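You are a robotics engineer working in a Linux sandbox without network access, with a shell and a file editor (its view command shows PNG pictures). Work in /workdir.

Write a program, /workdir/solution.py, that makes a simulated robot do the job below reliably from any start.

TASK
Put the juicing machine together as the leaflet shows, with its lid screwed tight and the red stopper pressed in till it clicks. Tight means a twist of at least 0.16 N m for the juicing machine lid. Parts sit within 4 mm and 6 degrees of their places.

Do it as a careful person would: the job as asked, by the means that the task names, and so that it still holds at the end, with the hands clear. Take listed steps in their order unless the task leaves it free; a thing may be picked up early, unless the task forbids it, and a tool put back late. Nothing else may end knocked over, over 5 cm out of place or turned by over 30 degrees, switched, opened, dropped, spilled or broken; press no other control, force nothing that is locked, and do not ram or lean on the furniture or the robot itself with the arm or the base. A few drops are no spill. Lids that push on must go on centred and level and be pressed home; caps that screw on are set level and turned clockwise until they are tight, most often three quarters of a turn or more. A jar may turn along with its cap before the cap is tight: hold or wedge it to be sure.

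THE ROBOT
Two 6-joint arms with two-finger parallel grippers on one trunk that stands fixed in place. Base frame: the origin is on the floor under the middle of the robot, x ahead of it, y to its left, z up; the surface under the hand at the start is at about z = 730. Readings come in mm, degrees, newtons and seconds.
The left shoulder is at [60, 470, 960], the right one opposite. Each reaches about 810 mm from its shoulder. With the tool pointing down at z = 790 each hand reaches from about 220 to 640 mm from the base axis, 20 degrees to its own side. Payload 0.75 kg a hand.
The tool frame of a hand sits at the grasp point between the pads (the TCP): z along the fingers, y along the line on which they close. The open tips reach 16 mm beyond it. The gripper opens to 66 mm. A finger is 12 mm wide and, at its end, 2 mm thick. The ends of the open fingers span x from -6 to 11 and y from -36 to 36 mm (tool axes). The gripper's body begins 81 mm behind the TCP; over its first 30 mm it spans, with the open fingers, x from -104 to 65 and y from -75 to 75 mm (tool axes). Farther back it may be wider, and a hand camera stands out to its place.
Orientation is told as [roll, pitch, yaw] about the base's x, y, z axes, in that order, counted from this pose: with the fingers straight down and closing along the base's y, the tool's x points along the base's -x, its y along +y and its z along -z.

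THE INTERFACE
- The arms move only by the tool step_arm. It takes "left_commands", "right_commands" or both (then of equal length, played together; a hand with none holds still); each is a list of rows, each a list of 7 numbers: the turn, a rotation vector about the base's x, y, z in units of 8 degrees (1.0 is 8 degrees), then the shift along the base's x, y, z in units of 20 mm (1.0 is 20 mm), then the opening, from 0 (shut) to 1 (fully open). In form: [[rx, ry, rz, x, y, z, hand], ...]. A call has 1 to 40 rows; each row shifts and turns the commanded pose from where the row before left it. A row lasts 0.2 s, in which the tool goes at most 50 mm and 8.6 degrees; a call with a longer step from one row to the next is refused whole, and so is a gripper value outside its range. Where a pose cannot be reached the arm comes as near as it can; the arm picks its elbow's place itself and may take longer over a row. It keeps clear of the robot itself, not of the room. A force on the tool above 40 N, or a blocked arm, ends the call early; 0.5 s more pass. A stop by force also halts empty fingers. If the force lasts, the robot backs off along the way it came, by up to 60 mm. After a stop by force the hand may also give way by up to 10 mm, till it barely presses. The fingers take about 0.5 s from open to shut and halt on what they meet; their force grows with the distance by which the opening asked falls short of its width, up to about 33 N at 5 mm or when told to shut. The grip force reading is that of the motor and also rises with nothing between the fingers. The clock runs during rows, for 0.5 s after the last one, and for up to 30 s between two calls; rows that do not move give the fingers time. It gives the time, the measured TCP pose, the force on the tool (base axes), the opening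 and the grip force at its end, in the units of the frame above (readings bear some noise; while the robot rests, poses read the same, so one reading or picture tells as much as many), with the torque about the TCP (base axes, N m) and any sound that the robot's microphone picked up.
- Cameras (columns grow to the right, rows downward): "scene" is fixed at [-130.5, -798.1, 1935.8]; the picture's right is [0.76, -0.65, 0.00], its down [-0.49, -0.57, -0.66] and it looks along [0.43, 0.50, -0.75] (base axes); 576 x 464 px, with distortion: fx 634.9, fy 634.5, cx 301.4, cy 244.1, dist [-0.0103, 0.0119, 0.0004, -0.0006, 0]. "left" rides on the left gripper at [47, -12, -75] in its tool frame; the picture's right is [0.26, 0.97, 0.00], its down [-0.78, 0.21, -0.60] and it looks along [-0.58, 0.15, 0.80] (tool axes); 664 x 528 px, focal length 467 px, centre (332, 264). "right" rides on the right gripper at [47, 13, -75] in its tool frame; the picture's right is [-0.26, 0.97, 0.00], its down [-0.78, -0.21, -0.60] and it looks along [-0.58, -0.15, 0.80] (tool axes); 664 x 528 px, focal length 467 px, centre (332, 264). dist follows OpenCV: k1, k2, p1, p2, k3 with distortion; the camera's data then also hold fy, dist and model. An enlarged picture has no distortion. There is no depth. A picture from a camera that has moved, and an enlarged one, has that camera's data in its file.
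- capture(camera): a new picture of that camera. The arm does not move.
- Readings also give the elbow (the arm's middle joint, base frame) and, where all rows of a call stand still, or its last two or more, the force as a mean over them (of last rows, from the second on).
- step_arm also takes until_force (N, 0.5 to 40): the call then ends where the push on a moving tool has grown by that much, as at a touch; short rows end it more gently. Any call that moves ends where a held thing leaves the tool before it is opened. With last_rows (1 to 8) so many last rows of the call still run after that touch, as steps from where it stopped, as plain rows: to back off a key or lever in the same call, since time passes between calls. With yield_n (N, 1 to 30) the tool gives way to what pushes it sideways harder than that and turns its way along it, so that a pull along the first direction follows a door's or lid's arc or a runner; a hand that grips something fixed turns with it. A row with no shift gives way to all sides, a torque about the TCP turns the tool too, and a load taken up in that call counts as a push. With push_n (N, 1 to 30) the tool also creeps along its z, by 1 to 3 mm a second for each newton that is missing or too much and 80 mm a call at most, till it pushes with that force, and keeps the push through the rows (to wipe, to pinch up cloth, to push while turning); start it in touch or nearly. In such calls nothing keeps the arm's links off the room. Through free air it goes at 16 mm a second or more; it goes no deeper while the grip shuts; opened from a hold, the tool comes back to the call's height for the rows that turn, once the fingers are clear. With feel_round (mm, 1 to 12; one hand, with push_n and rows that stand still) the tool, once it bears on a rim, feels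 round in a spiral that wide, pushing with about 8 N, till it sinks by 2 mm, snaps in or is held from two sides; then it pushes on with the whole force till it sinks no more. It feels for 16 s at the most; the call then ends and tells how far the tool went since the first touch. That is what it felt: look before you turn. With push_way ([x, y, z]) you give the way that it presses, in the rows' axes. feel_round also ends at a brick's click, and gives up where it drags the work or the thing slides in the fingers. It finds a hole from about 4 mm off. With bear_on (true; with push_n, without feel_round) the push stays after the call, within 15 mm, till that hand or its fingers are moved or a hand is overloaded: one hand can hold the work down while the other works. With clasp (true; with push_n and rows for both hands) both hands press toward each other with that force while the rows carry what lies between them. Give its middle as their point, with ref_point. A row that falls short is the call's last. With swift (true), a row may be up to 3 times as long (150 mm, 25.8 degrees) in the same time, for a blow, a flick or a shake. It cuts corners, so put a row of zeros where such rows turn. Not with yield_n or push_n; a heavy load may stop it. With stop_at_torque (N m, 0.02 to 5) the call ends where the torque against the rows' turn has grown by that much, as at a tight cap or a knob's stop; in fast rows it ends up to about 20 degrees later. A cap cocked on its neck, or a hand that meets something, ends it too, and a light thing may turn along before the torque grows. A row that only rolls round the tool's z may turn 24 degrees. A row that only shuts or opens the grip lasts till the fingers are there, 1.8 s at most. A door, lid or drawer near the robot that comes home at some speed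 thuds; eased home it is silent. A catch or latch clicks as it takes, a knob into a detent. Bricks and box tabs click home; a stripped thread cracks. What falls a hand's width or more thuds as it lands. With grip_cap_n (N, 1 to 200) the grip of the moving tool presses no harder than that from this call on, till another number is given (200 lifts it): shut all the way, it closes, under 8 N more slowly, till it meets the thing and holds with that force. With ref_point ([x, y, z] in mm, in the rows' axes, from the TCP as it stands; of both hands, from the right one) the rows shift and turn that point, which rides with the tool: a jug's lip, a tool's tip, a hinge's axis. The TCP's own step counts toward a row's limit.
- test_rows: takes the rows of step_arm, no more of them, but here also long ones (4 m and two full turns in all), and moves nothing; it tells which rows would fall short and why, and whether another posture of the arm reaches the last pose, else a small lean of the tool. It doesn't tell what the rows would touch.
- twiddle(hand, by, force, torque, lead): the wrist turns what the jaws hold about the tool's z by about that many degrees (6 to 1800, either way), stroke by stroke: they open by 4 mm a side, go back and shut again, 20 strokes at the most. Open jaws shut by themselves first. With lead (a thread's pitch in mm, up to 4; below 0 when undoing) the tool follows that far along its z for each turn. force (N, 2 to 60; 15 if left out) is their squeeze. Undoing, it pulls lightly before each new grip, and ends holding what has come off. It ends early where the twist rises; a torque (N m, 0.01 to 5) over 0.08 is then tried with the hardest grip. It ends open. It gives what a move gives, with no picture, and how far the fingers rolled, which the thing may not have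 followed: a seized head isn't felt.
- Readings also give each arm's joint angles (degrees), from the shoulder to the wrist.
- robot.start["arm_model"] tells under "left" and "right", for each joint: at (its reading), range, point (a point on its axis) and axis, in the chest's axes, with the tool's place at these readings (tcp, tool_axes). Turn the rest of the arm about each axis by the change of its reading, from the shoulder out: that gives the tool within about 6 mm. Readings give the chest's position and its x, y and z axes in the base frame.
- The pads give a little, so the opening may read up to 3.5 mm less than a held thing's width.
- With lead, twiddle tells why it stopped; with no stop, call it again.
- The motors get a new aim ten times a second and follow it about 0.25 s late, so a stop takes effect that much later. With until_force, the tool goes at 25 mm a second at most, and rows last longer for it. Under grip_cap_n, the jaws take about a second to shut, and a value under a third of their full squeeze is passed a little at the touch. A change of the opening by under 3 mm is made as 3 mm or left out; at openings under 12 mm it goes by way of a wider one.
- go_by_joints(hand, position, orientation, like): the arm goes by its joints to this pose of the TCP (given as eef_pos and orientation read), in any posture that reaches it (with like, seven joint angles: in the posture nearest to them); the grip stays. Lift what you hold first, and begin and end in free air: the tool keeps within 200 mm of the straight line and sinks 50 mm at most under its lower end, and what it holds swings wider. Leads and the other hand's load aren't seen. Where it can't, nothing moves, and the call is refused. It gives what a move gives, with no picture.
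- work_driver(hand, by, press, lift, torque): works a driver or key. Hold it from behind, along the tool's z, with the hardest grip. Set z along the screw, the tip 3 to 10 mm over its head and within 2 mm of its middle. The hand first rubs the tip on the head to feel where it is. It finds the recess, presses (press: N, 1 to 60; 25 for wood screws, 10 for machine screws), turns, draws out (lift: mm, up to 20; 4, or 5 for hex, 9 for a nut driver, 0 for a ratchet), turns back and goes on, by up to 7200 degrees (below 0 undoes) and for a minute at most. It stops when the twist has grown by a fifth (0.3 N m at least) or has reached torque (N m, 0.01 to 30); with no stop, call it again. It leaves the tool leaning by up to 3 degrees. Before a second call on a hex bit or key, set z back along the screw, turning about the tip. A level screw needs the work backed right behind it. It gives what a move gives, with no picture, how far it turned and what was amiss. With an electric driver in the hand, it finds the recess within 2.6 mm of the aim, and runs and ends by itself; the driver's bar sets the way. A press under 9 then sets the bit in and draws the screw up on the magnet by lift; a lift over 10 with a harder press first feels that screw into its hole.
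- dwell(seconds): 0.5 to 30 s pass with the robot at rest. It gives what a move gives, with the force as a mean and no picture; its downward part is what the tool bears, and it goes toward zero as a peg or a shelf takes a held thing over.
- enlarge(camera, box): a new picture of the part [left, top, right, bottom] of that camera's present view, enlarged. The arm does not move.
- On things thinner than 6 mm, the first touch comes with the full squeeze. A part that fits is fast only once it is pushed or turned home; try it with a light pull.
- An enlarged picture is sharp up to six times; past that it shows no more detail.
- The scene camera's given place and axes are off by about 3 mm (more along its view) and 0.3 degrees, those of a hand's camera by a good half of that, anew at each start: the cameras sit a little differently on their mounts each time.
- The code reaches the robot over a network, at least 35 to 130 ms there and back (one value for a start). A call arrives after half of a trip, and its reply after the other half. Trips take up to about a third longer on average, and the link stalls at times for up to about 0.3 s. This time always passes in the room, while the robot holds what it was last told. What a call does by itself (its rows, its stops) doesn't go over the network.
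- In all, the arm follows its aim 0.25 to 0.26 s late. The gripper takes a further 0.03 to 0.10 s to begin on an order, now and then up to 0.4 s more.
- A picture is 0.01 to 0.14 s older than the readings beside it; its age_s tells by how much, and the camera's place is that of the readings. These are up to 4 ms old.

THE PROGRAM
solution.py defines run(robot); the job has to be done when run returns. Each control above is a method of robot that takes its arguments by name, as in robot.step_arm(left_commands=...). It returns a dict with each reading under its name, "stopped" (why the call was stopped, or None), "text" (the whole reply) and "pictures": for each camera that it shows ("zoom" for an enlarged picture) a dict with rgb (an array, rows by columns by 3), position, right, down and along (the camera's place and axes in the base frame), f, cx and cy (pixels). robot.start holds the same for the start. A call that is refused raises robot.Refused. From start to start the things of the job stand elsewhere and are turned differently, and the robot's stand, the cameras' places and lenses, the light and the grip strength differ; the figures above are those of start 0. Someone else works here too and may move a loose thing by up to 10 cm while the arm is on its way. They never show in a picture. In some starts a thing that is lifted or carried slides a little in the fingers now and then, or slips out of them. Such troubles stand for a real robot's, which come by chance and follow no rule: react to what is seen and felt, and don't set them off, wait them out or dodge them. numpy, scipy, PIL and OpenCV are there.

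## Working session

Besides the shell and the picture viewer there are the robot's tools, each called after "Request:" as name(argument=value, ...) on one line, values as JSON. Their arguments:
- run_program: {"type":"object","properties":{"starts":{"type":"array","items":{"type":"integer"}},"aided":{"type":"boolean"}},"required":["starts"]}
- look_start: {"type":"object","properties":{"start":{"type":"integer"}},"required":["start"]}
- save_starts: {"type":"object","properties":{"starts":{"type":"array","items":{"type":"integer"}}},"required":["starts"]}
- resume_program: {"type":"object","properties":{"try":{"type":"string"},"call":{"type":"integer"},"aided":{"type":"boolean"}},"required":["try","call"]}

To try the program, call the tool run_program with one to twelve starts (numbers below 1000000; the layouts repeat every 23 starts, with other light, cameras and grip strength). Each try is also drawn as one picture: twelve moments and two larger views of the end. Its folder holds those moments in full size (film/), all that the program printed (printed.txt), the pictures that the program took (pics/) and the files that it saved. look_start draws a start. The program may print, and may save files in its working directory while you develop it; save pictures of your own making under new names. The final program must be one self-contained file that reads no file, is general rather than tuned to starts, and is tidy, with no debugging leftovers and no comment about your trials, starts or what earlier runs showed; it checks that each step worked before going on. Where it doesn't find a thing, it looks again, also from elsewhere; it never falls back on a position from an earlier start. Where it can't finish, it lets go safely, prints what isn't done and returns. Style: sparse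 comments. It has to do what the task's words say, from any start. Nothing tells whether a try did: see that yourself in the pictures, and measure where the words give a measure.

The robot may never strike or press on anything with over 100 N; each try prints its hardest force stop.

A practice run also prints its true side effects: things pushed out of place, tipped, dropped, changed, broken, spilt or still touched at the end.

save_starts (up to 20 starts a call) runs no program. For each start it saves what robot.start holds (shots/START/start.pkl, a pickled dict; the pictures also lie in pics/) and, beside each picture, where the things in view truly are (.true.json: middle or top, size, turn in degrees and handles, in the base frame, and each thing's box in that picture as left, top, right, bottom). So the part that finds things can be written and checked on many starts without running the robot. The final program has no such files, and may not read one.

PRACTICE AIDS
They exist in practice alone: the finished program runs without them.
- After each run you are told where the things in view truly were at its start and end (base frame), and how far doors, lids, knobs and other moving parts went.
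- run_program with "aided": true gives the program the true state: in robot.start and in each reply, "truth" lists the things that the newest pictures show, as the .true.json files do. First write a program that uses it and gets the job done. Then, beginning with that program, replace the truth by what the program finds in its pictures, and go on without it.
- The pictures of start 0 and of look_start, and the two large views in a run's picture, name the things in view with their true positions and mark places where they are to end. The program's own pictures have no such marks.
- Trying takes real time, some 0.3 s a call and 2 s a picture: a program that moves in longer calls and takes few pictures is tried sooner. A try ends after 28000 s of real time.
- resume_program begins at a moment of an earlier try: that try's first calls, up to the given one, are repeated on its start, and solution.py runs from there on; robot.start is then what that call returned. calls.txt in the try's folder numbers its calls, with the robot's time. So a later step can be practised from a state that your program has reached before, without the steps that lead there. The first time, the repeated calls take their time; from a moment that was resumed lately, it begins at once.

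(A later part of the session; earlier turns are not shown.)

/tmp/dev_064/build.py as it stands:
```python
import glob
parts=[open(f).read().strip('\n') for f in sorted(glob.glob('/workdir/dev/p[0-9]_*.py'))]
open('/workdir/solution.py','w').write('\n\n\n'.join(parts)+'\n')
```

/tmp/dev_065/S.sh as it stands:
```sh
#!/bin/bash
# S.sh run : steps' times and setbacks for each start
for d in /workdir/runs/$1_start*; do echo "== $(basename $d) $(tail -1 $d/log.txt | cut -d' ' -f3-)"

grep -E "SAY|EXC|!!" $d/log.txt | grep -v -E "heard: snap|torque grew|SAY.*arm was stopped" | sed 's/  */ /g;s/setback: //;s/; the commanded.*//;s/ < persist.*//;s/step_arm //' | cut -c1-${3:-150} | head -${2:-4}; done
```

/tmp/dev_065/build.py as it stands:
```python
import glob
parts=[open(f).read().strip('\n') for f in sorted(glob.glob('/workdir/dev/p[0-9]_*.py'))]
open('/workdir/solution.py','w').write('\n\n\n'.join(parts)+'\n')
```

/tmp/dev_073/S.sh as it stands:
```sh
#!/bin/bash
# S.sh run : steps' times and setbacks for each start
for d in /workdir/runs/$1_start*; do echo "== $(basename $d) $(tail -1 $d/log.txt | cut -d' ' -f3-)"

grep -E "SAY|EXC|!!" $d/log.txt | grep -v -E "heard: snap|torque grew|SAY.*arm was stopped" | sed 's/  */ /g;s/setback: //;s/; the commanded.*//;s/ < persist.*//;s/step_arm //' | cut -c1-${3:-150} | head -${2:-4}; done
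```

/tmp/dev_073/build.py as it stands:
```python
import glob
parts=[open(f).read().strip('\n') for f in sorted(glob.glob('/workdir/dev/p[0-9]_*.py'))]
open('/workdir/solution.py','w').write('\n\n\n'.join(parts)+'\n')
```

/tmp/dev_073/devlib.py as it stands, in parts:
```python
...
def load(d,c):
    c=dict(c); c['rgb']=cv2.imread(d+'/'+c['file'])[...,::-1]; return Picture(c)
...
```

```bash
cd /workdir; python3 dev/build.py; awk 'length>120{print FILENAME": "FNR": "length}' dev/p[0-9]*.py; python3 -m pyflakes solution.py 2>&1 | head; python3 - <<'EOF'
import ast,re,collections
s=open('/workdir/solution.py').read(); t=ast.parse(s)
names=set()
for n in ast.walk(t):
    if isinstance(n,(ast.FunctionDef,ast.ClassDef)): names.add(n.name)
    if isinstance(n,ast.Name) and isinstance(n.ctx,ast.Store): names.add(n.id)
    if isinstance(n,ast.Attribute) and isinstance(n.ctx,ast.Store): names.add(n.attr)
    if isinstance(n,ast.alias): names.add(n.asname or n.name)
    if isinstance(n,ast.arg): names.add(n.arg)
print([n for n in names if len(re.findall(r'\b'+n+r'\b',s))<2])
EOF
cat dev/sol_full.py; cat dev/V.py; sed -n 1,30p dev/p1_geometry.py
```

```text
python3.13: No module named pyflakes
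['run']
import sys; sys.path.insert(0,'/workdir/dev')
from harness import *
def run(robot):
    full(robot)
"""V.py runs... : verdict from the logs of aided runs"""
import sys,glob,re
Z=dict(cup=11,beaker=11,sieve=80,bowl=140,seal=140,cage=145,strainer=145,auger=160,lid=214,hopper=279,pusher=247,stopper=152)
for run in sys.argv[1:]:
  for d in sorted(glob.glob('/workdir/runs/%s_start*'%run)):
    t=open(d+'/log.txt').read(); bad=[]
    for n,z in Z.items():
        m=re.findall(r'TRUTH %s: true(\S*) in base \[(.*?)\] z \[ *(\S+) .*?tilt (\d+)'%n,t)
        if not m: bad.append(n+'?'); continue
        old,xy,zz,tilt=m[-1]
        if abs(float(zz)-z)>1.1 or int(tilt)>2 or old: bad.append('%s%s z%s t%s'%(n,old,zz,tilt))
    tz=[float(x) for x in re.findall(r'roll \(2, 1.*?z \S+ (\S+) ',t)]
    F=max([float(x) for x in re.findall(r'strain .* (\S+?) *\]\n',t)] or [0])
    print(d.split('/')[-1],'snap' if 'heard: snap' in t else 'NO SNAP','torque',tz[-1:],'maxF',F,bad or 'ok')
"""Assembles the juicing machine in the order of its leaflet.

Every part is a known shape whose edges are fitted to the pictures. One Kalman filter holds the
poses of all parts together with the errors of the two arms and of the cameras, so that each
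picture, from whichever camera, tells where the hands and the parts really are.
Lengths are in mm; angles are in degrees, except in twists, which turn by radians.
"""
from contextlib import suppress
from itertools import product

import cv2
import numpy as np
from scipy.sparse.csgraph import dijkstra
from scipy.spatial import ConvexHull, cKDTree
from scipy.spatial.transform import Rotation

TABLE, TRAY = 730.0, 735.0
UP = np.array([0.0, 0.0, 1.0])
DOWN_POSE = np.diag([-1.0, 1.0, -1.0])
DEG = np.pi / 180


# ---------------------------------------------------------------- geometry

def turn(vector):
    return Rotation.from_rotvec(vector).as_matrix()


def about(axis, angle):
    i, j = {"x": (1, 2), "y": (2, 0), "z": (0, 1)}[axis]
```

```bash
cd /workdir; python3 dev/build.py; cp solution.py /tmp/solution_077.py; rm -rf /tmp/dev_077; cp -r dev /tmp/dev_077; cp dev/sol_full.py solution.py; df -h /workdir | tail -1; du -sh runs
```

```text
/dev/vda        252G   29G   54G  35% /
27G	runs
```

Request:
run_program(starts=[211,212,213,214,215,216,217,218,219,220], aided=true)

```text
start 211: the program ran to its end; ended at 958 s after 878 calls; force stops 0; side effects: none; picture: runs/077_start211/film.png
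truly, at the start (base frame, mm): juicing machine base middle [500.0, 47.0, 823.0], turned -85.0 degrees; pulp cup middle [523.0, -427.0, 782.0], turned -90.0 degrees; juice beaker middle [522.0, -227.0, 782.0], turned -90.0 degrees; froth sieve middle [437.0, -327.0, 750.0], turned -90.0 degrees; juicing bowl middle [613.0, 438.0, 777.0], turned -89.0 degrees; shaft seal middle [260.0, -98.0, 740.0], turned -55.0 degrees; wiper cage middle [647.0, -251.0, 766.0], turned -90.0 degrees; strainer basket middle [647.0, -401.0, 772.0], turned -90.0 degrees; juicing auger middle [520.0, 280.0, 775.0], turned -89.0 degrees; feed hopper middle [645.0, 283.0, 757.0], turned -89.0 degrees; food pusher middle [391.0, 307.0, 780.0], turned -123.0 degrees; juicing machine lid middle [446.0, 441.0, 775.0], turned -89.0 degrees; spout stopper middle [512.0, -313.0, 746.0], turned -86.0 degrees; juicing machine parts tray middle [540.0, 371.0, 734.0], turned -89.0 degrees
truly, at the end (base frame, mm): juicing machine base middle [337.0, 46.0, 823.0], turned -95.0 degrees; pulp cup middle [279.0, 124.0, 789.0], turned 32.0 degrees; juice beaker middle [267.0, -18.0, 788.0], turned -138.0 degrees; froth sieve middle [267.0, -17.0, 825.0], turned 82.0 degrees; juicing bowl middle [358.0, 45.0, 912.0], turned -98.0 degrees; feed hopper middle [377.0, 42.0, 1031.0], turned -157.0 degrees; food pusher middle [376.0, 43.0, 1022.0], turned -71.0 degrees; juicing machine lid middle [376.0, 42.0, 985.0], turned -142.0 degrees; spout stopper middle [278.0, -7.0, 898.0], turned -176.0 degrees; juicing machine parts tray middle [540.0, 371.0, 734.0], turned -89.0 degrees

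start 212: the program ran to its end; ended at 896 s after 801 calls; force stops 0; side effects: none; picture: runs/077_start212/film.png
truly, at the start (base frame, mm): juicing machine base middle [503.0, 58.0, 823.0], turned -90.0 degrees; pulp cup middle [520.0, -365.0, 782.0], turned -90.0 degrees; juice beaker middle [520.0, -165.0, 782.0], turned -90.0 degrees; froth sieve middle [401.0, -317.0, 750.0], turned -71.0 degrees; juicing bowl middle [618.0, 463.0, 777.0], turned -96.0 degrees; shaft seal middle [544.0, -287.0, 744.0], turned -76.0 degrees; wiper cage middle [645.0, -190.0, 766.0], turned -90.0 degrees; strainer basket middle [645.0, -340.0, 772.0], turned -90.0 degrees; juicing auger middle [506.0, 318.0, 775.0], turned -96.0 degrees; feed hopper middle [631.0, 305.0, 757.0], turned -96.0 degrees; food pusher middle [406.0, 349.0, 780.0], turned -96.0 degrees; juicing machine lid middle [454.0, 488.0, 775.0], turned -96.0 degrees; spout stopper middle [302.0, -183.0, 741.0], turned 169.0 degrees; juicing machine fittings tray middle [545.0, -265.0, 734.0], turned -90.0 degrees
truly, at the end (base frame, mm): juicing machine base middle [331.0, 43.0, 823.0], turned -95.0 degrees; pulp cup middle [274.0, 122.0, 789.0], turned -48.0 degrees; juice beaker middle [260.0, -22.0, 788.0], turned 138.0 degrees; froth sieve middle [261.0, -21.0, 825.0], turned 147.0 degrees; juicing bowl middle [352.0, 42.0, 912.0], turned -97.0 degrees; feed hopper middle [371.0, 39.0, 1031.0], turned -106.0 degrees; food pusher middle [371.0, 40.0, 1022.0], turned -86.0 degrees; juicing machine lid middle [371.0, 40.0, 985.0], turned 78.0 degrees; spout stopper middle [274.0, -12.0, 898.0], turned -65.0 degrees

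start 213: the program ran to its end; ended at 894 s after 818 calls; force stops 0; side effects: none; picture: runs/077_start213/film.png
truly, at the start (base frame, mm): juicing machine base middle [521.0, -64.0, 823.0], turned -88.0 degrees; pulp cup middle [481.0, -474.0, 782.0], turned -90.0 degrees; juice beaker middle [480.0, -274.0, 782.0], turned -90.0 degrees; froth sieve middle [276.0, -512.0, 745.0], turned 80.0 degrees; juicing bowl middle [567.0, 355.0, 777.0], turned -93.0 degrees; shaft seal middle [228.0, -327.0, 740.0], turned -78.0 degrees; wiper cage middle [605.0, -298.0, 766.0], turned -90.0 degrees; strainer basket middle [633.0, -469.0, 772.0], turned 145.0 degrees; juicing auger middle [463.0, 205.0, 775.0], turned -93.0 degrees; feed hopper middle [588.0, 198.0, 757.0], turned -93.0 degrees; food pusher middle [361.0, 230.0, 780.0], turned -93.0 degrees; juicing machine lid middle [402.0, 371.0, 775.0], turned -93.0 degrees; spout stopper middle [376.0, -449.0, 746.0], turned -78.0 degrees; juicing machine fittings tray middle [505.0, -374.0, 734.0], turned -90.0 degrees
truly, at the end (base frame, mm): juicing machine base middle [314.0, -37.0, 823.0], turned -93.0 degrees; pulp cup middle [254.0, 39.0, 789.0], turned -5.0 degrees; juice beaker middle [245.0, -106.0, 788.0], turned -36.0 degrees; froth sieve middle [246.0, -106.0, 825.0], turned 64.0 degrees; juicing bowl middle [336.0, -37.0, 912.0], turned -95.0 degrees; feed hopper middle [355.0, -38.0, 1031.0], turned -126.0 degrees; food pusher middle [355.0, -39.0, 1022.0], turned 157.0 degrees; juicing machine lid middle [354.0, -39.0, 985.0], turned 172.0 degrees; spout stopper middle [258.0, -93.0, 898.0], turned 177.0 degrees; juicing machine fittings tray middle [505.0, -374.0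, 734.0], turned -90.0 degrees; juicing machine parts tray middle [490.0, 294.0, 734.0], turned -93.0 degrees

start 214: the program ran to its end; ended at 898 s after 832 calls; force stops 0; side effects: none; picture: runs/077_start214/film.png
truly, at the start (base frame, mm): juicing machine base middle [507.0, 45.0, 823.0], turned -88.0 degrees; pulp cup middle [518.0, -380.0, 782.0], turned -94.0 degrees; juice beaker middle [531.0, -181.0, 782.0], turned -94.0 degrees; froth sieve middle [300.0, -164.0, 745.0], turned -30.0 degrees; juicing bowl middle [614.0, 420.0, 777.0], turned -94.0 degrees; shaft seal middle [448.0, -180.0, 744.0], turned 92.0 degrees; wiper cage middle [654.0, -214.0, 766.0], turned -94.0 degrees; strainer basket middle [645.0, -363.0, 772.0], turned -94.0 degrees; juicing auger middle [507.0, 272.0, 775.0], turned -94.0 degrees; feed hopper middle [632.0, 263.0, 757.0], turned -94.0 degrees; food pusher middle [414.0, 312.0, 780.0], turned -11.0 degrees; juicing machine lid middle [449.0, 439.0, 775.0], turned -94.0 degrees; spout stopper middle [423.0, -415.0, 746.0], turned 22.0 degrees; juicing machine parts tray middle [535.0, 360.0, 734.0], turned -94.0 degrees
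truly, at the end (base frame, mm): juicing machine base middle [332.0, 45.0, 823.0], turned -95.0 degrees; pulp cup middle [273.0, 124.0, 789.0], turned -112.0 degrees; juice beaker middle [262.0, -19.0, 788.0], turned 155.0 degrees; froth sieve middle [262.0, -18.0, 825.0], turned -40.0 degrees; juicing bowl middle [353.0, 45.0, 912.0], turned -97.0 degrees; feed hopper middle [371.0, 42.0, 1031.0], turned 177.0 degrees; food pusher middle [372.0, 42.0, 1022.0], turned -106.0 degrees; juicing machine lid middle [371.0, 42.0, 985.0], turned 19.0 degrees; spout stopper middle [274.0, -9.0, 898.0], turned 143.0 degrees

start 215: the program ran to its end; ended at 932 s after 760 calls; force stops 0; side effects: none; picture: runs/077_start215/film.png
truly, at the start (base frame, mm): juicing machine base middle [486.0, -56.0, 823.0], turned -87.0 degrees; pulp cup middle [491.0, -472.0, 782.0], turned -87.0 degrees; juice beaker middle [480.0, -272.0, 782.0], turned -87.0 degrees; froth sieve middle [401.0, -377.0, 750.0], turned -87.0 degrees; juicing bowl middle [569.0, 330.0, 777.0], turned -90.0 degrees; shaft seal middle [379.0, -268.0, 744.0], turned -87.0 degrees; wiper cage middle [606.0, -290.0, 766.0], turned -87.0 degrees; strainer basket middle [615.0, -440.0, 772.0], turned -87.0 degrees; juicing auger middle [473.0, 175.0, 775.0], turned -90.0 degrees; feed hopper middle [598.0, 175.0, 757.0], turned -90.0 degrees; food pusher middle [349.0, 202.0, 780.0], turned -119.0 degrees; juicing machine lid middle [403.0, 338.0, 775.0], turned -90.0 degrees; spout stopper middle [267.0, -266.0, 741.0], turned 88.0 degrees; juicing machine fittings tray middle [511.0, -371.0, 734.0], turned -87.0 degrees; juicing machine parts tray middle [495.0, 265.0, 734.0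], turned -90.0 degrees
truly, at the end (base frame, mm): juicing machine base middle [321.0, -40.0, 823.0], turned -94.0 degrees; pulp cup middle [263.0, 36.0, 789.0], turned 97.0 degrees; juice beaker middle [252.0, -106.0, 788.0], turned 95.0 degrees; froth sieve middle [252.0, -105.0, 825.0], turned -46.0 degrees; juicing bowl middle [342.0, -41.0, 912.0], turned -96.0 degrees; feed hopper middle [361.0, -43.0, 1031.0], turned 149.0 degrees; food pusher middle [361.0, -43.0, 1022.0], turned -16.0 degrees; juicing machine lid middle [361.0, -43.0, 985.0], turned -107.0 degrees; spout stopper middle [264.0, -96.0, 898.0], turned 161.0 degrees; juicing machine fittings tray middle [511.0, -371.0, 734.0], turned -87.0 degrees; juicing machine parts tray middle [495.0, 265.0, 734.0], turned -90.0 degrees

start 216: the program ran to its end; ended at 961 s after 863 calls; force stops 1, the hardest at 40 N; side effects: none; picture: runs/077_start216/film.png
truly, at the start (base frame, mm): juicing machine base middle [460.0, -40.0, 823.0], turned -88.0 degrees; pulp cup middle [478.0, -476.0, 782.0], turned -92.0 degrees; juice beaker middle [483.0, -277.0, 782.0], turned -92.0 degrees; froth sieve middle [396.0, -374.0, 750.0], turned -92.0 degrees; juicing bowl middle [558.0, 369.0, 777.0], turned -88.0 degrees; shaft seal middle [270.0, -305.0, 740.0], turned -28.0 degrees; wiper cage middle [608.0, -305.0, 766.0], turned -92.0 degrees; strainer basket middle [617.0, -498.0, 772.0], turned 20.0 degrees; juicing auger middle [468.0, 210.0, 775.0], turned -88.0 degrees; feed hopper middle [593.0, 214.0, 757.0], turned -88.0 degrees; food pusher middle [364.0, 226.0, 780.0], turned -88.0 degrees; juicing machine lid middle [392.0, 370.0, 775.0], turned -88.0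 degrees; spout stopper middle [479.0, -348.0, 746.0], turned -13.0 degrees; juicing machine fittings tray middle [506.0, -377.0, 734.0], turned -92.0 degrees
truly, at the end (base frame, mm): juicing machine base middle [331.0, -44.0, 823.0], turned -94.0 degrees; pulp cup middle [261.0, -109.0, 788.0], turned -156.0 degrees; juice beaker middle [272.0, 32.0, 789.0], turned 29.0 degrees; froth sieve middle [262.0, -109.0, 825.0], turned -121.0 degrees; juicing bowl middle [352.0, -45.0, 912.0], turned -97.0 degrees; feed hopper middle [372.0, -47.0, 1031.0], turned 164.0 degrees; food pusher middle [371.0, -47.0, 1022.0], turned -18.0 degrees; juicing machine lid middle [371.0, -47.0, 985.0], turned -140.0 degrees; spout stopper middle [274.0, -99.0, 898.0], turned 143.0 degrees; juicing machine parts tray middle [487.0, 301.0, 734.0], turned -88.0 degrees; juicing machine fittings tray middle [506.0, -377.0, 734.0], turned -92.0 degrees

start 217: the program ran to its end; ended at 967 s after 853 calls; force stops 0; side effects: none; picture: runs/077_start217/film.png
truly, at the start (base frame, mm): juicing machine base middle [474.0, -50.0, 823.0], turned -83.0 degrees; pulp cup middle [489.0, -471.0, 782.0], turned -92.0 degrees; juice beaker middle [494.0, -271.0, 782.0], turned -92.0 degrees; froth sieve middle [407.0, -369.0, 750.0], turned -92.0 degrees; juicing bowl middle [569.0, 330.0, 777.0], turned -90.0 degrees; shaft seal middle [286.0, -245.0, 740.0], turned 23.0 degrees; wiper cage middle [619.0, -299.0, 766.0], turned -92.0 degrees; strainer basket middle [615.0, -449.0, 772.0], turned -92.0 degrees; juicing auger middle [476.0, 195.0, 775.0], turned -166.0 degrees; feed hopper middle [598.0, 175.0, 757.0], turned -90.0 degrees; food pusher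 middle [351.0, 179.0, 780.0], turned -78.0 degrees; juicing machine lid middle [403.0, 338.0, 775.0], turned -90.0 degrees; spout stopper middle [276.0, -322.0, 741.0], turned 6.0 degrees; juicing machine fittings tray middle [517.0, -372.0, 734.0], turned -92.0 degrees
truly, at the end (base frame, mm): juicing machine base middle [317.0, -34.0, 823.0], turned -94.0 degrees; pulp cup middle [248.0, -100.0, 788.0], turned 137.0 degrees; juice beaker middle [259.0, 42.0, 789.0], turned -91.0 degrees; froth sieve middle [247.0, -99.0, 825.0], turned -98.0 degrees; juicing bowl middle [338.0, -34.0, 912.0], turned -96.0 degrees; feed hopper middle [357.0, -37.0, 1031.0], turned -123.0 degrees; food pusher middle [357.0, -36.0, 1022.0], turned -51.0 degrees; juicing machine lid middle [357.0, -37.0, 985.0], turned 149.0 degrees; spout stopper middle [260.0, -89.0, 898.0], turned -114.0 degrees; juicing machine fittings tray middle [517.0, -372.0, 734.0], turned -92.0 degrees; juicing machine parts tray middle [495.0, 265.0, 734.0], turned -90.0 degrees

start 218: the program ran to its end; ended at 989 s after 831 calls; force stops 0; side effects: none; picture: runs/077_start218/film.png
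truly, at the start (base frame, mm): juicing machine base middle [508.0, 33.0, 823.0], turned -90.0 degrees; pulp cup middle [435.0, -379.0, 782.0], turned -100.0 degrees; juice beaker middle [520.0, -165.0, 782.0], turned -90.0 degrees; froth sieve middle [435.0, -265.0, 750.0], turned -90.0 degrees; juicing bowl middle [619.0, 430.0, 777.0], turned -90.0 degrees; shaft seal middle [420.0, -155.0, 744.0], turned -90.0 degrees; wiper cage middle [645.0, -190.0, 766.0], turned -90.0 degrees; strainer basket middle [647.0, -380.0, 772.0], turned -28.0 degrees; juicing auger middle [523.0, 275.0, 775.0], turned -90.0 degrees; feed hopper middle [648.0, 275.0, 757.0], turned -90.0 degrees; food pusher middle [257.0, 220.0, 775.0], turned -54.0 degrees; juicing machine lid middle [453.0, 438.0, 775.0], turned -90.0 degrees; spout stopper middle [260.0, -190.0, 741.0], turned -121.0 degrees; juicing machine fittings tray middle [545.0, -265.0, 734.0], turned -90.0 degrees
truly, at the end (base frame, mm): juicing machine base middle [337.0, 44.0, 823.0], turned -93.0 degrees; pulp cup middle [276.0, 120.0, 789.0], turned 82.0 degrees; juice beaker middle [269.0, -23.0, 788.0], turned 153.0 degrees; froth sieve middle [270.0, -21.0, 825.0], turned -28.0 degrees; juicing bowl middle [357.0, 45.0, 912.0], turned -95.0 degrees; feed hopper middle [376.0, 42.0, 1031.0], turned -140.0 degrees; food pusher middle [376.0, 42.0, 1022.0], turned 63.0 degrees; juicing machine lid middle [376.0, 43.0, 985.0], turned 9.0 degrees; spout stopper middle [280.0, -11.0, 898.0], turned 158.0 degrees

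start 219: the program ran to its end; ended at 912 s after 815 calls; force stops 0; side effects: none; picture: runs/077_start219/film.png
truly, at the start (base frame, mm): juicing machine base middle [523.0, 51.0, 823.0], turned -88.0 degrees; pulp cup middle [543.0, -376.0, 782.0], turned -87.0 degrees; juice beaker middle [531.0, -176.0, 782.0], turned -87.0 degrees; froth sieve middle [452.0, -281.0, 750.0], turned -87.0 degrees; juicing bowl middle [614.0, 450.0, 777.0], turned -93.0 degrees; shaft seal middle [271.0, -120.0, 740.0], turned -14.0 degrees; wiper cage middle [657.0, -194.0, 766.0], turned -87.0 degrees; strainer basket middle [666.0, -344.0, 772.0], turned -87.0 degrees; juicing auger middle [510.0, 299.0, 775.0], turned -93.0 degrees; feed hopper middle [635.0, 293.0, 757.0], turned -93.0 degrees; food pusher middle [408.0, 324.0, 780.0], turned -93.0 degrees; juicing machine lid middle [448.0, 465.0, 775.0], turned -93.0 degrees; spout stopper middle [413.0, -193.0, 746.0], turned 136.0 degrees; juicing machine parts tray middle [537.0, 388.0, 734.0], turned -93.0 degrees; juicing machine fittings tray middle [562.0, -275.0, 734.0], turned -87.0 degrees
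truly, at the end (base frame, mm): juicing machine base middle [324.0, 38.0, 823.0], turned -90.0 degrees; pulp cup middle [260.0, 110.0, 789.0], turned -124.0 degrees; juice beaker middle [261.0, -33.0, 788.0], turned -155.0 degrees; froth sieve middle [262.0, -32.0, 825.0], turned -26.0 degrees; juicing bowl middle [345.0, 40.0, 912.0], turned -91.0 degrees; feed hopper middle [363.0, 39.0, 1031.0], turned -138.0 degrees; food pusher middle [364.0, 40.0, 1022.0], turned -18.0 degrees; juicing machine lid middle [363.0, 39.0, 985.0], turned -47.0 degrees; spout stopper middle [272.0, -22.0, 898.0], turned -153.0 degrees

start 220: the program ran to its end; ended at 948 s after 789 calls; force stops 0; side effects: none; picture: runs/077_start220/film.png
truly, at the start (base frame, mm): juicing machine base middle [509.0, -58.0, 823.0], turned -87.0 degrees; pulp cup middle [481.0, -497.0, 782.0], turned -88.0 degrees; juice beaker middle [475.0, -297.0, 782.0], turned -88.0 degrees; froth sieve middle [393.0, -399.0, 750.0], turned -88.0 degrees; juicing bowl middle [570.0, 328.0, 777.0], turned -95.0 degrees; shaft seal middle [254.0, -307.0, 740.0], turned 3.0 degrees; wiper cage middle [601.0, -319.0, 766.0], turned -88.0 degrees; strainer basket middle [605.0, -469.0, 772.0], turned -88.0 degrees; juicing auger middle [461.0, 181.0, 775.0], turned -95.0 degrees; feed hopper middle [585.0, 170.0, 757.0], turned -95.0 degrees; food pusher middle [360.0, 210.0, 780.0], turned -95.0 degrees; juicing machine lid middle [405.0, 349.0, 775.0], turned -95.0 degrees; spout stopper middle [495.0, -381.0, 746.0], turned 48.0 degrees; juicing machine parts tray middle [490.0, 269.0, 734.0], turned -95.0 degrees; juicing machine fittings tray middle [503.0, -396.0,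 734.0], turned -88.0 degrees
truly, at the end (base frame, mm): juicing machine base middle [327.0, -43.0, 823.0], turned -101.0 degrees; pulp cup middle [278.0, 42.0, 789.0], turned -62.0 degrees; juice beaker middle [251.0, -99.0, 788.0], turned -76.0 degrees; froth sieve middle [251.0, -98.0, 825.0], turned 62.0 degrees; juicing bowl middle [348.0, -45.0, 912.0], turned -103.0 degrees; feed hopper middle [367.0, -50.0, 1031.0], turned -123.0 degrees; food pusher middle [366.0, -49.0, 1022.0], turned -166.0 degrees; juicing machine lid middle [366.0, -50.0, 985.0], turned -174.0 degrees; spout stopper middle [264.0, -91.0, 898.0], turned 166.0 degrees; juicing machine fittings tray middle [503.0, -396.0, 734.0], turned -88.0 degrees
```

```bash
cd /workdir; python3 dev/build.py; python3 dev/V.py 077; dev/S.sh 077 5 150
```

```text
077_start211 snap torque [0.6] maxF 27.8 ok
077_start212 snap torque [0.47] maxF 26.3 ok
077_start213 snap torque [0.56] maxF 26.1 ok
077_start214 snap torque [0.42] maxF 24.0 ok
077_start215 snap torque [0.42] maxF 26.7 ok
077_start216 snap torque [0.46] maxF 25.9 ['cup z5. t0']
077_start217 snap torque [0.57] maxF 28.0 ['cup z5. t0']
077_start218 snap torque [0.44] maxF 25.3 ['auger z158. t1']
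077_start219 snap torque [0.38] maxF 26.8 ok
077_start220 snap torque [0.4] maxF 24.8 ok
== 077_start211 #878 cpu 116 mem 339
== 077_start212 #801 cpu 108 mem 360
 98 #71 SAY the cup is not where it was approach:316 < pick:321 < bring:719 < install:789 < next_part:849 < attempt:838
== 077_start213 #818 cpu 105 mem 342
== 077_start214 #832 cpu 107 mem 336
== 077_start215 #760 cpu 103 mem 336
== 077_start216 #863 cpu 107 mem 351
 453 #421 !! stopped in row 3 (right hand): the force on the tool passed its limit at 40 N (the readings are from after the stop)
== 077_start217 #853 cpu 109 mem 350
 506 #472 !! stopped in row 7 (right hand): the held thing left the tool
== 077_start218 #831 cpu 111 mem 336
== 077_start219 #815 cpu 104 mem 334
== 077_start220 #789 cpu 105 mem 327
```

```bash
cd /workdir; for s in 216 217; do echo == $s; grep -E "refind|SPOT|INSTALL|INSPECT|TRUTH|SURVEY|free cup|free beaker" runs/077_start$s/log.txt | cut -c1-200 | head -24; done; grep -E " look " runs/077_start216/log.txt | head -24 | cut -c1-160; ls runs/077_start216 | head -20; ls runs/077_start216/pics | head -30
```

```text
== 216
   0 #0 SURVEY
  28 #19 INSTALL cup
  70 #50  INSPECT cup
  76 #53   refind cup 1.00 [ 483. -279.  783.] tilt 0 shares [0.57] ev [(0.42, 1.0)] n [235] | true [478.0, -476.0, 782.0] 0
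  84 #58   free cup 0.62 in base [ 129.1 -222.1] z 4.9 | true in base [ 139.3 -420.7] z [  5. 100.] tilt 0 yaw 2
  87 #62   free cup 0.66 in base [ 129.1 -222. ] z 4.8 | true in base [ 139.3 -420.7] z [  5. 100.] tilt 0 yaw 2
 155 #135   free cup 0.87 in base [-103.7   72.2] z 11.4 off 1.1 z 0.4 tilt 0.3 | true in base [ 139.3 -420.7] z [  5. 100.] tilt 0 yaw 2
 155 #135   TRUTH cup: true in base [ 139.3 -420.7] z [  5. 100.] tilt 0 yaw 2;
 155 #135 INSTALL beaker
 155 #135  INSPECT beaker
 166 #138   refind beaker 1.00 [ 478. -478.  782.] tilt 0 shares [0.64] ev [(0.28, 1.0)] n [539] | true [272.0, 32.0, 789.0] 0
 172 #143   free beaker 0.56 in base [ 139.8 -420.5] z 4.2 | true in base [-101.7   71.7] z [ 11. 106.] tilt 0 yaw 124
 176 #147   free beaker 0.54 in base [ 139.8 -420.6] z 4.3 | true in base [-101.7   71.7] z [ 11. 106.] tilt 0 yaw 124
 205 #177   free beaker 0.86 in base [-102.8  -71.3] z 10.6 off 0.6 z -0.4 tilt 0.2 | true in base [-101.7   71.7] z [ 11. 106.] tilt 0 yaw 124
 205 #177   TRUTH beaker: true in base [-101.7   71.7] z [ 11. 106.] tilt 0 yaw 124;
 205 #177 INSTALL sieve
 205 #177  INSPECT sieve
 212 #180   refind sieve 1.00 [ 395. -376.  750.] tilt 0 shares [0.72] ev [(0.58, 1.0)] n [243] | true [396.0, -374.0, 750.0] 0
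 256 #226   TRUTH sieve: true in base [-101.8  -69.7] z [ 80. 111.] tilt 0 yaw -27;
 256 #226 INSTALL bowl
 256 #226  INSPECT bowl
 261 #228   refind bowl 1.00 [559. 367. 777.] tilt 0 shares [0.61] ev [(0.52, 1.0)] n [548] | true [558.0, 369.0, 777.0] 0
 365 #340   TRUTH bowl: true in base [-16.4  -0.5] z [140. 225.] tilt 0 yaw 0;
 365 #340 INSTALL seal
== 217
   0 #0 SURVEY
  28 #19 INSTALL cup
  75 #57  INSPECT cup
  80 #60   refind cup 1.00 [ 494. -275.  782.] tilt 0 shares [0.7] ev [(0.49, 1.0)] n [233] | true [489.0, -471.0, 782.0] 0
  89 #65   free cup 0.71 in base [ 153.  -222.7] z 7.4 | true in base [ 164.6 -423.9] z [  5. 100.] tilt 0 yaw 2
  92 #69   free cup 0.83 in base [ 153.1 -222.7] z 7.3 | true in base [ 164.6 -423.9] z [  5. 100.] tilt 0 yaw 2
 125 #103   free cup 0.90 in base [-102.9   72.8] z 11.6 off 1.3 z 0.6 tilt 0.4 | true in base [ 164.6 -423.9] z [  5. 100.] tilt 0 yaw 2
 125 #103   TRUTH cup: true in base [ 164.6 -423.9] z [  5. 100.] tilt 0 yaw 2;
 125 #103 INSTALL beaker
 125 #103  INSPECT beaker
 132 #106   refind beaker 1.00 [ 488. -476.  782.] tilt 0 shares [0.66] ev [(0.23, 1.0)] n [556] | true [259.0, 42.0, 789.0] 0
 142 #111   free beaker 0.62 in base [ 161.4 -423.5] z 6.2 | true in base [-100.7   71.8] z [ 11. 106.] tilt 0 yaw 3
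 147 #116   free beaker 0.60 in base [ 161.5 -423.6] z 6.2 | true in base [-100.7   71.8] z [ 11. 106.] tilt 0 yaw 3
 174 #145   free beaker 0.73 in base [-103.8  -69.6] z 11.8 off 2.4 z 0.8 tilt 0.4 | true in base [-100.7   71.8] z [ 11. 106.] tilt 0 yaw 3
 174 #145   TRUTH beaker: true in base [-100.7   71.8] z [ 11. 106.] tilt 0 yaw 3;
 174 #145 INSTALL sieve
 174 #145  INSPECT sieve
 180 #148   refind sieve 1.00 [ 406. -374.  750.] tilt 0 shares [0.74] ev [(0.58, 1.0)] n [243] | true [407.0, -369.0, 750.0] 0
 221 #192   TRUTH sieve: true in base [-102.8  -69.7] z [ 80. 111.] tilt 0 yaw -4;
 221 #192 INSTALL bowl
 221 #192  INSPECT bowl
 226 #194   refind bowl 1.00 [572. 324. 778.] tilt 0 shares [0.54] ev [(0.41, 1.0)] n [556] | true [569.0, 330.0, 777.0] 0
 308 #285   TRUTH bowl: true in base [-16.6   1.5] z [140. 225.] tilt 0 yaw 1;
 308 #285 INSTALL seal
   6 #6     look left base:52 left:59 right:44
   6 #7     look right base:55 left:25 right:63
  11 #9     look left base:52 left:56
  14 #11     look left base:62 left:45
  17 #13     look left base:59 left:56
  23 #15     look right base:53 right:62 hoppe:91
  26 #17     look right base:58 right:53
  28 #19     look right base:57 right:61
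  42 #21     look left base:49 right:59 strai:55 cage?0 beake:68 cup:60 sieve:58 seal:65
  46 #23     look right hoppe:75 left:47 base:49 bowl:56 lid:61 pushe:70 auger:66
  46 #24     look scene base:44 beake:55 cup:39 sieve:62 bowl:44 seal:64 auger:34 hoppe:71 left:21 right:28 cage:42 stopp:56
  49 #27     look right base:48 bowl:60 auger:68 lid:71 left:36
  49 #28     look scene base:44 beake:46 cup:38 sieve:64 bowl:62 auger:40 hoppe:78 stopp:51 left:21 right:33
  55 #32     look scene beake:82 cup:37 sieve:65 cage:48 auger:31 hoppe:79 stopp:51 right:47 base:44
  55 #33     look left base:30 beake:49 cup:31 sieve:55 seal:70 cage:17 strai:52 right:56
  57 #35     look scene beake:79 cup:41 sieve:61 cage:51 auger:33 hoppe:85 stopp:51 right:44 base:44
  57 #36     look left base:40 beake:79 cup:73 sieve:52 seal:66 cage:46 strai:54 right:62
  60 #38     look scene beake:119 cup:53 sieve:60 cage:54 auger:36 stopp:51 left:15 right:42 base:44
  60 #39     look left base:45 beake:75 cup:57 seal:65 cage:46 strai:53 right:56
  62 #41     look scene sieve:59 seal:65 cage:61 auger:49 left:5 right:42 base:45
  62 #42     look left base:46 beake:79 cup:62 seal:65 cage:50 strai:56 right:44
  65 #44     look scene cup:42 sieve:60 seal:69 cage:64 left:4 right:46 base:45
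  65 #45     look left base:42 beake:75 cup:47 cage:49 strai:56 right:42
  70 #49     look left beake:74 cup:52 seal:30 cage:50 strai:55 right:44 base:52
calls.pkl
calls.txt
ck_auger.pkl
ck_beaker.pkl
ck_bowl.pkl
ck_cage.pkl
ck_cup.pkl
ck_end.pkl
ck_hopper.pkl
ck_lid.pkl
ck_pull.pkl
ck_pusher.pkl
ck_seal.pkl
ck_sieve.pkl
ck_stopper.pkl
ck_strainer.pkl
film
film.png
log.txt
o0006.jpg
000_left.json
000_left.png
000_right.json
000_right.png
000_scene.json
000_scene.png
004_zoom.json
004_zoom.png
005_zoom.json
005_zoom.png
006_zoom.json
006_zoom.png
007_left.json
007_left.png
008_right.json
008_right.png
011_left.json
011_left.png
013_left.json
013_left.png
016_left.json
016_left.png
019_right.json
019_right.png
021_right.json
021_right.png
024_right.json
024_right.png
027_left.json
027_left.png
```

View /workdir/runs/077_start216/film.png

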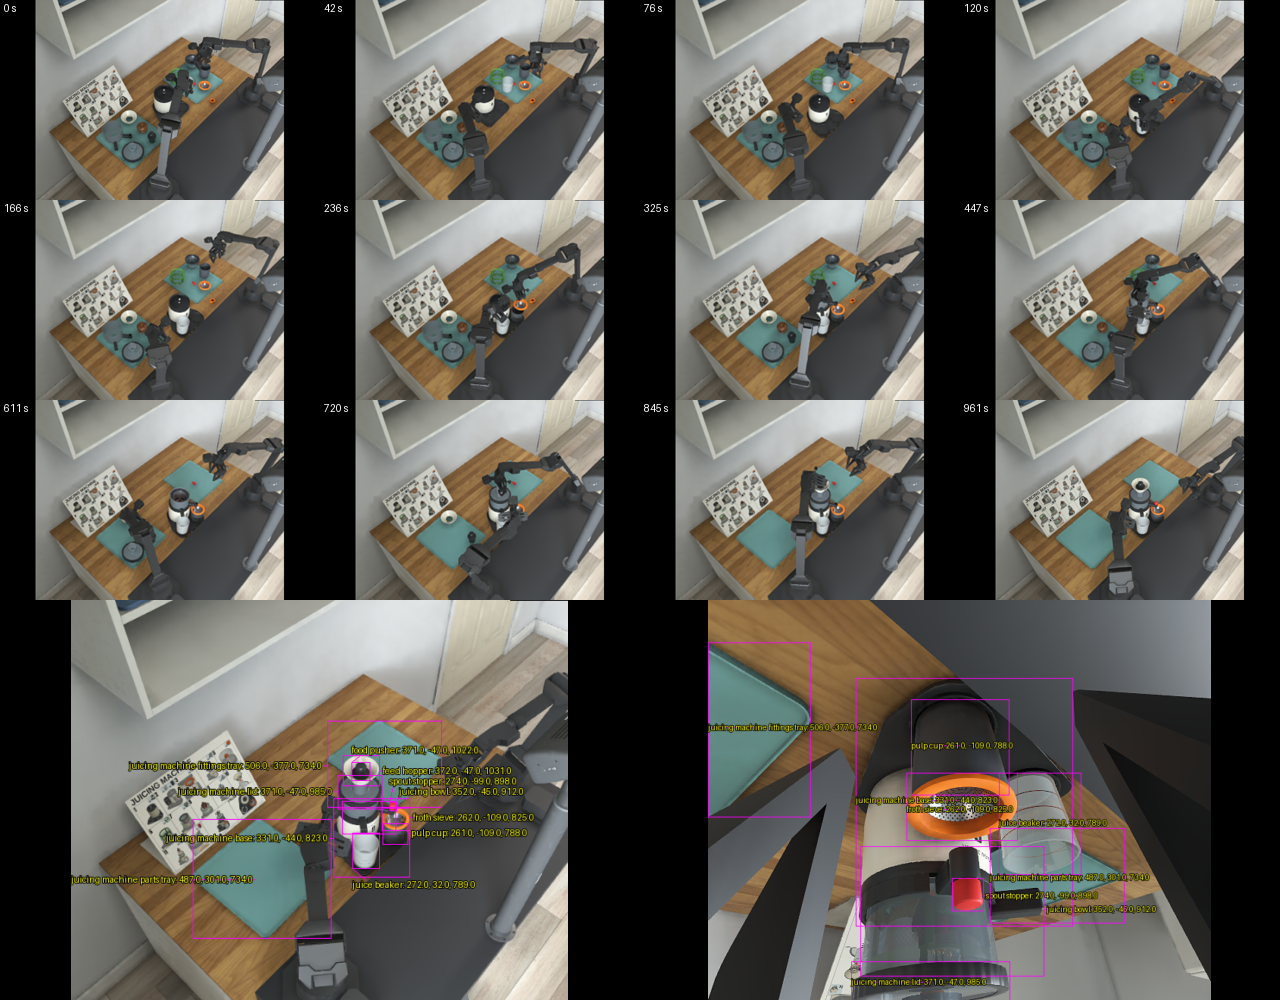

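```bash
cd /workdir; cat dev/devlib.py | head -70; echo -----; cat dev/s1.py | head -50; echo ----; cat dev/replay.py | head -50; echo ----; cat dev/dry.py | head -40; cat dev/dryall.sh; ls runs | wc -l; ls runs/077_start216/pics | grep true | head -3
```

```text
"""loads the parts of the solution into one namespace for offline work"""
import glob,os,pickle,sys,time
HERE=os.path.dirname(os.path.abspath(__file__))
for _f in sorted(glob.glob(HERE+'/p[0-9]_*.py')): exec(compile(open(_f).read(),_f,'exec'),globals())
cv2.setNumThreads(1)
np.set_printoptions(precision=2,suppress=True,linewidth=170)
NAMES={'juicing machine base':'base','pulp cup':'cup','juice beaker':'beaker','froth sieve':'sieve','juicing bowl':'bowl','shaft seal':'seal','wiper cage':'cage','strainer basket':'strainer','juicing auger':'auger','feed hopper':'hopper','food pusher':'pusher','juicing machine lid':'lid','spout stopper':'stopper','juicing machine fittings tray':'trayR','juicing machine parts tray':'trayL'}
OFFS={'base':(37.5,0,0),'bowl':(18.7,0,0)}
def true_pose(t):
    n=NAMES[t['name']]; R=about('z',t['yaw']+90)
    z=t['foot_top_z'][0]
    if z==735: z=TRAY
    return frame(np.array([*t['centre'][:2],z])+R@OFFS.get(n,(0,0,0)),R)
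def shape_of(n): return SHAPES['tray' if n.startswith('tray') else n]
def read_pose(r,h): return frame(r[h+'_eef_pos'],Rotation.from_euler('xyz',r[h+'_orientation'],degrees=True).as_matrix()@DOWN_POSE)
def load(d,c):
    c=dict(c); c['rgb']=cv2.imread(d+'/'+c['file'])[...,::-1]; return Picture(c)
def draw(pic,E,sup=None,s=1,gamma=.7):
    im=(255*(pic.rgb[...,::-1]/255.)**gamma).astype(np.uint8); im=cv2.resize(im,None,fx=s,fy=s,interpolation=cv2.INTER_CUBIC)
    for i,u in enumerate(E.pixels):
        q=1 if sup is None else min(1,sup[i]*2)
        cv2.circle(im,tuple(np.round(((u+.5)*s-.5)*16).astype(int)),12,(0,int(255*q),255 if q<.6 else 0),-1,cv2.LINE_AA,4)
    return im
def tile(ims,cols,f='/tmp/a.png',s=1):
    h=max(i.shape[0] for i in ims); w=max(i.shape[1] for i in ims); rows=(len(ims)+cols-1)//cols
    W=np.zeros((h*rows,w*cols,3),np.uint8)
    for j,i in enumerate(ims): W[j//cols*h:j//cols*h+i.shape[0],j%cols*w:j%cols*w+i.shape[1]]=i
    cv2.imwrite(f,cv2.resize(W,None,fx=s,fy=s,interpolation=cv2.INTER_AREA))
-----
from devlib import *
ims=[]
for d in sorted(glob.glob('../runs/009_*')):
    C=[]
    for c in pickle.load(open(d+'/fit.pkl','rb')):
        t=c['truth'].get('spout stopper')
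        if not t or c['sup']<.3: continue
        pic=load(d,c); u,z=pic.project(c['eye'],np.array(t['centre']))
        if z>0 and pic.inside(u,40) and pic.rgb[int(u[1]),int(u[0]),0]>1.8*pic.rgb[int(u[1]),int(u[0]),1]: C.append((pic.f/z,c,pic,u,t))
    for s,c,pic,u,t in sorted(C,key=lambda a:-a[0])[:4]:
        k=9/s; M=np.array([[k,0,200-k*u[0]],[0,k,200-k*u[1]]]); im=cv2.warpAffine(pic.rgb[...,::-1],M,(400,400),flags=cv2.INTER_CUBIC); im=(255*(im/255.)**.7).astype(np.uint8)
        P=frame(t['centre'],about('z',t['yaw'])@about('y',-t['tilt']))@frame((0,0,-16))
        E=Edges(pic,c['eye'],[(SHAPES['stopper'],P)],[(SHAPES['stopper'],P)],3)
        for q in E.pixels: cv2.circle(im,tuple(int(v) for v in M@np.r_[q,1]),1,(0,255,0),-1)
        ims.append(im)
    print(t)
tile(ims,4)
----
"""offline helpers: pictures of a run by call number, and the world at a checkpoint brought forward by the readings"""
import sys; sys.path.insert(0,'/workdir/dev')
import devlib,json
from devlib import *
import harness
def pictures(run):
    d='/workdir/runs/'+run; calls=[l.split() for l in open(d+'/calls.txt')]
    shots=[int(c[0]) for c in calls if c[-1] in('capture','enlarge')]
    files=sorted((f for f in glob.glob(d+'/pics/*.png') if not os.path.basename(f).startswith('000')),key=lambda f:int(os.path.basename(f).split('_')[0]))
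    assert len(files)==len(shots),(len(files),len(shots))
    return dict(zip(shots,files))
def data(f):
    c=json.load(open(f[:-4]+'.json')); c['rgb']=cv2.imread(f)[...,::-1]; return c
def world_at(run,ck,call):
    """the checkpoint's world, moved on by the readings up to this call"""
    d='/workdir/runs/'+run; n0,old=pickle.load(open(d+'/ck_%s.pkl'%ck,'rb')); job=harness.rebuild(old,None); w=job.world
    for k,a,r in pickle.load(open(d+'/calls.pkl','rb'))[n0:call]:
        if k=='step_arm': w.note(r)
    return job
def shot(w,run,call,name):
    p=Picture(data(pictures(run)[call])); p.camera=w.cameras[name]
    if name in w.arms: w.moved(w.arms[name],p.pose@inverse(w.mounts[name]))
    w.picture=p; return p
----
"""kinematic dry run with true poses: python3 dev/dry.py starts..."""
import sys; sys.path.insert(0,'/workdir/dev')
import devlib,json,traceback
from devlib import *
VERB='-v' in sys.argv
class Fake:
    class Refused(Exception): pass
    def __init__(s,start):
        s.start=start; s.pose={h:read_pose(start,h) for h in('left','right')}; s.gap={'left':66,'right':66}; s.t=0; s.free=False; s.width=0; s.turned=0; s.read=dict(s.pose)
    def step_arm(s,**k):
        h='left' if 'left_commands' in k else 'right'; rows=np.array(k[h+'_commands']); r={'stopped':None,'text':''}
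        assert len(rows)<=40
        for row in rows:
            if norm(row[3:6])*20>50 or norm(row[:3])*8>8.6: raise s.Refused('long row %s'%row)
            s.pose[h]=twisted(s.pose[h],np.r_[row[3:6]*20,row[:3]*8*DEG])
            arm=JOB.arms[h]; q=arm.joints(s.pose[h]); band=np.array([0.1,0.3+0.001*norm(arm.chain(q)[4][:2,3]-arm.shoulder[:2]),0.25,0.18,0.2,0.1])*(not s.free)
            s.read[h]=arm.chain(np.clip(arm.joints(s.read[h]),q-band,q+band))[5]
        s.t+=0.2*len(rows)+.6; s.gap[h]=max(rows[-1,6]*66,s.width if rows[-1,6]==0 else 0)
        for a in s.pose:
            r[a+'_eef_pos']=s.read[a][:3,3]; r[a+'_orientation']=Rotation.from_matrix(s.read[a][:3,:3]@DOWN_POSE).as_euler('xyz',degrees=True)
            r[a+'_finger_gap']=s.gap[a]; r[a+'_force']=[0,0,0]; r[a+'_ft_torque']=[0,0,0]
        return r
def truth(n):
    T={}
    for f in glob.glob('/workdir/shots/%d/pics/*.true.json'%n):
        d=json.load(open(f))
        for t in (d['things'] if isinstance(d,dict) else d):
            if t['name'] in NAMES: T[NAMES[t['name']]]=t
    for k,n,off in (('trayL','hopper',(103,-90,0)),('trayR','cage',(100,75,0))):
        if k not in T and n in T:
            c=np.array(T[n]['centre'])-about('z',T[n]['yaw']+90)@off
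            T[k]=dict(name=[a for a in NAMES if NAMES[a]==k][0],centre=c,yaw=T[n]['yaw'],foot_top_z=[730,739])
    return T
import devlib
World.look=lambda w,name,*a:(w.seen.update(w.known()),[setattr(b,'vague',False) for b in w.known()],{b:1.0 for b in w.known()})[2]
World.clicked=lambda w:JOB.todo[0]=='stopper'
def survey(e):
    w=e.world
    for arm in w.arms.values(): e.mover.travel(arm, viewpoint(arm, np.array([520, 0, 745]), -45 * arm.side, 42, 520))
    for n,b in w.things.items():
#!/bin/bash
cd /workdir; export OMP_NUM_THREADS=1 OPENBLAS_NUM_THREADS=1
echo ${@:-$(seq 0 22)} | tr ' ' '\n' | xargs -P2 -I{} sh -c 'python3 dev/dry.py {} 2>&1 | tail -3' | cut -c1-300 | sort -n
216
```

```bash
cd /workdir; diff <(sed -n '/^CUP_PROFILE/,/"sieve"/p' /tmp/dev_065/p2_shapes.py) <(sed -n '/^CUP_PROFILE/,/"sieve"/p' dev/p2_shapes.py); diff /tmp/dev_065/p6_find.py dev/p6_find.py; head -12 runs/077_start216/calls.txt | cut -c1-150; python3 -c "
import json;d=json.load(open('/workdir/runs/077_start216/pics/021_right.json'));print(d.keys())"
```

```text
7c7
<     "cup": Shape([Lathe(CUP_PROFILE)], [(42.9, 95), (40, 95), (36.5, 0.5)], [(36.3, 0, 42.8, 95)]),
---
>     "cup": Shape([Lathe(CUP_PROFILE)], [(42.9, 95), (40, 95), (36.5, 0.5)], [(36.5, 0, 43, 95)]),
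11,12c11,13
< POSTURES = {"beaker": (0, 86), "cup": (0, 86), "seal": (0, 88, 180), "cage": (0, 88), "strainer": (0, 73),
<             "auger": (0, 84), "lid": (0, 124), "hopper": (0, 61), "pusher": (0, 83), "stopper": (90, 180)}
---
> POSTURES = {"beaker": (0, 86), "cup": (0, 86), "sieve": (0, 180), "seal": (0, 88, 180), "cage": (0, 88),
>             "strainer": (0, 73), "auger": (0, 84), "lid": (0, 124), "hopper": (0, 61, 180), "pusher": (0, 83),
>             "stopper": (90, 180)}
98a100,104
>     base = world.things["base"]
>     if base.local is not None:
>         planes = base.shape.solids[0].planes
>         level = carry(inverse(base.pose), points) * (1, 1, 0) + UP
>         height[(level @ planes[:, :3].T + planes[:, 3] < 0).all(1)] = TABLE + PLATE_TOP
132c138
<         spots = spots[(behind[:, 0] < -10) | (behind[:, 1] < 0)]
---
>         spots = spots[((behind[:, 0] < -10) | (behind[:, 1] < 0)) & (spots[:, 0] > STAND_FRONT)]
134c140
<         if other is not body and "tray" not in other.name and not other.parent and not large:
---
>         if other is not body and "tray" not in other.name and not large:
137c143
<             if other.name == "base":
---
>             if other.name == "base" and not body.fallen:
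1 3.0 s step_arm
2 5.8 s step_arm
3 5.9 s enlarge
4 6.0 s enlarge
5 6.2 s enlarge
6 8.0 s capture
7 8.4 s capture
8 11.2 s step_arm
9 11.2 s capture
10 14.1 s step_arm
11 14.2 s capture
12 16.8 s step_arm
dict_keys(['position', 'right', 'down', 'along', 'f', 'cx', 'cy', 'age_s'])
```

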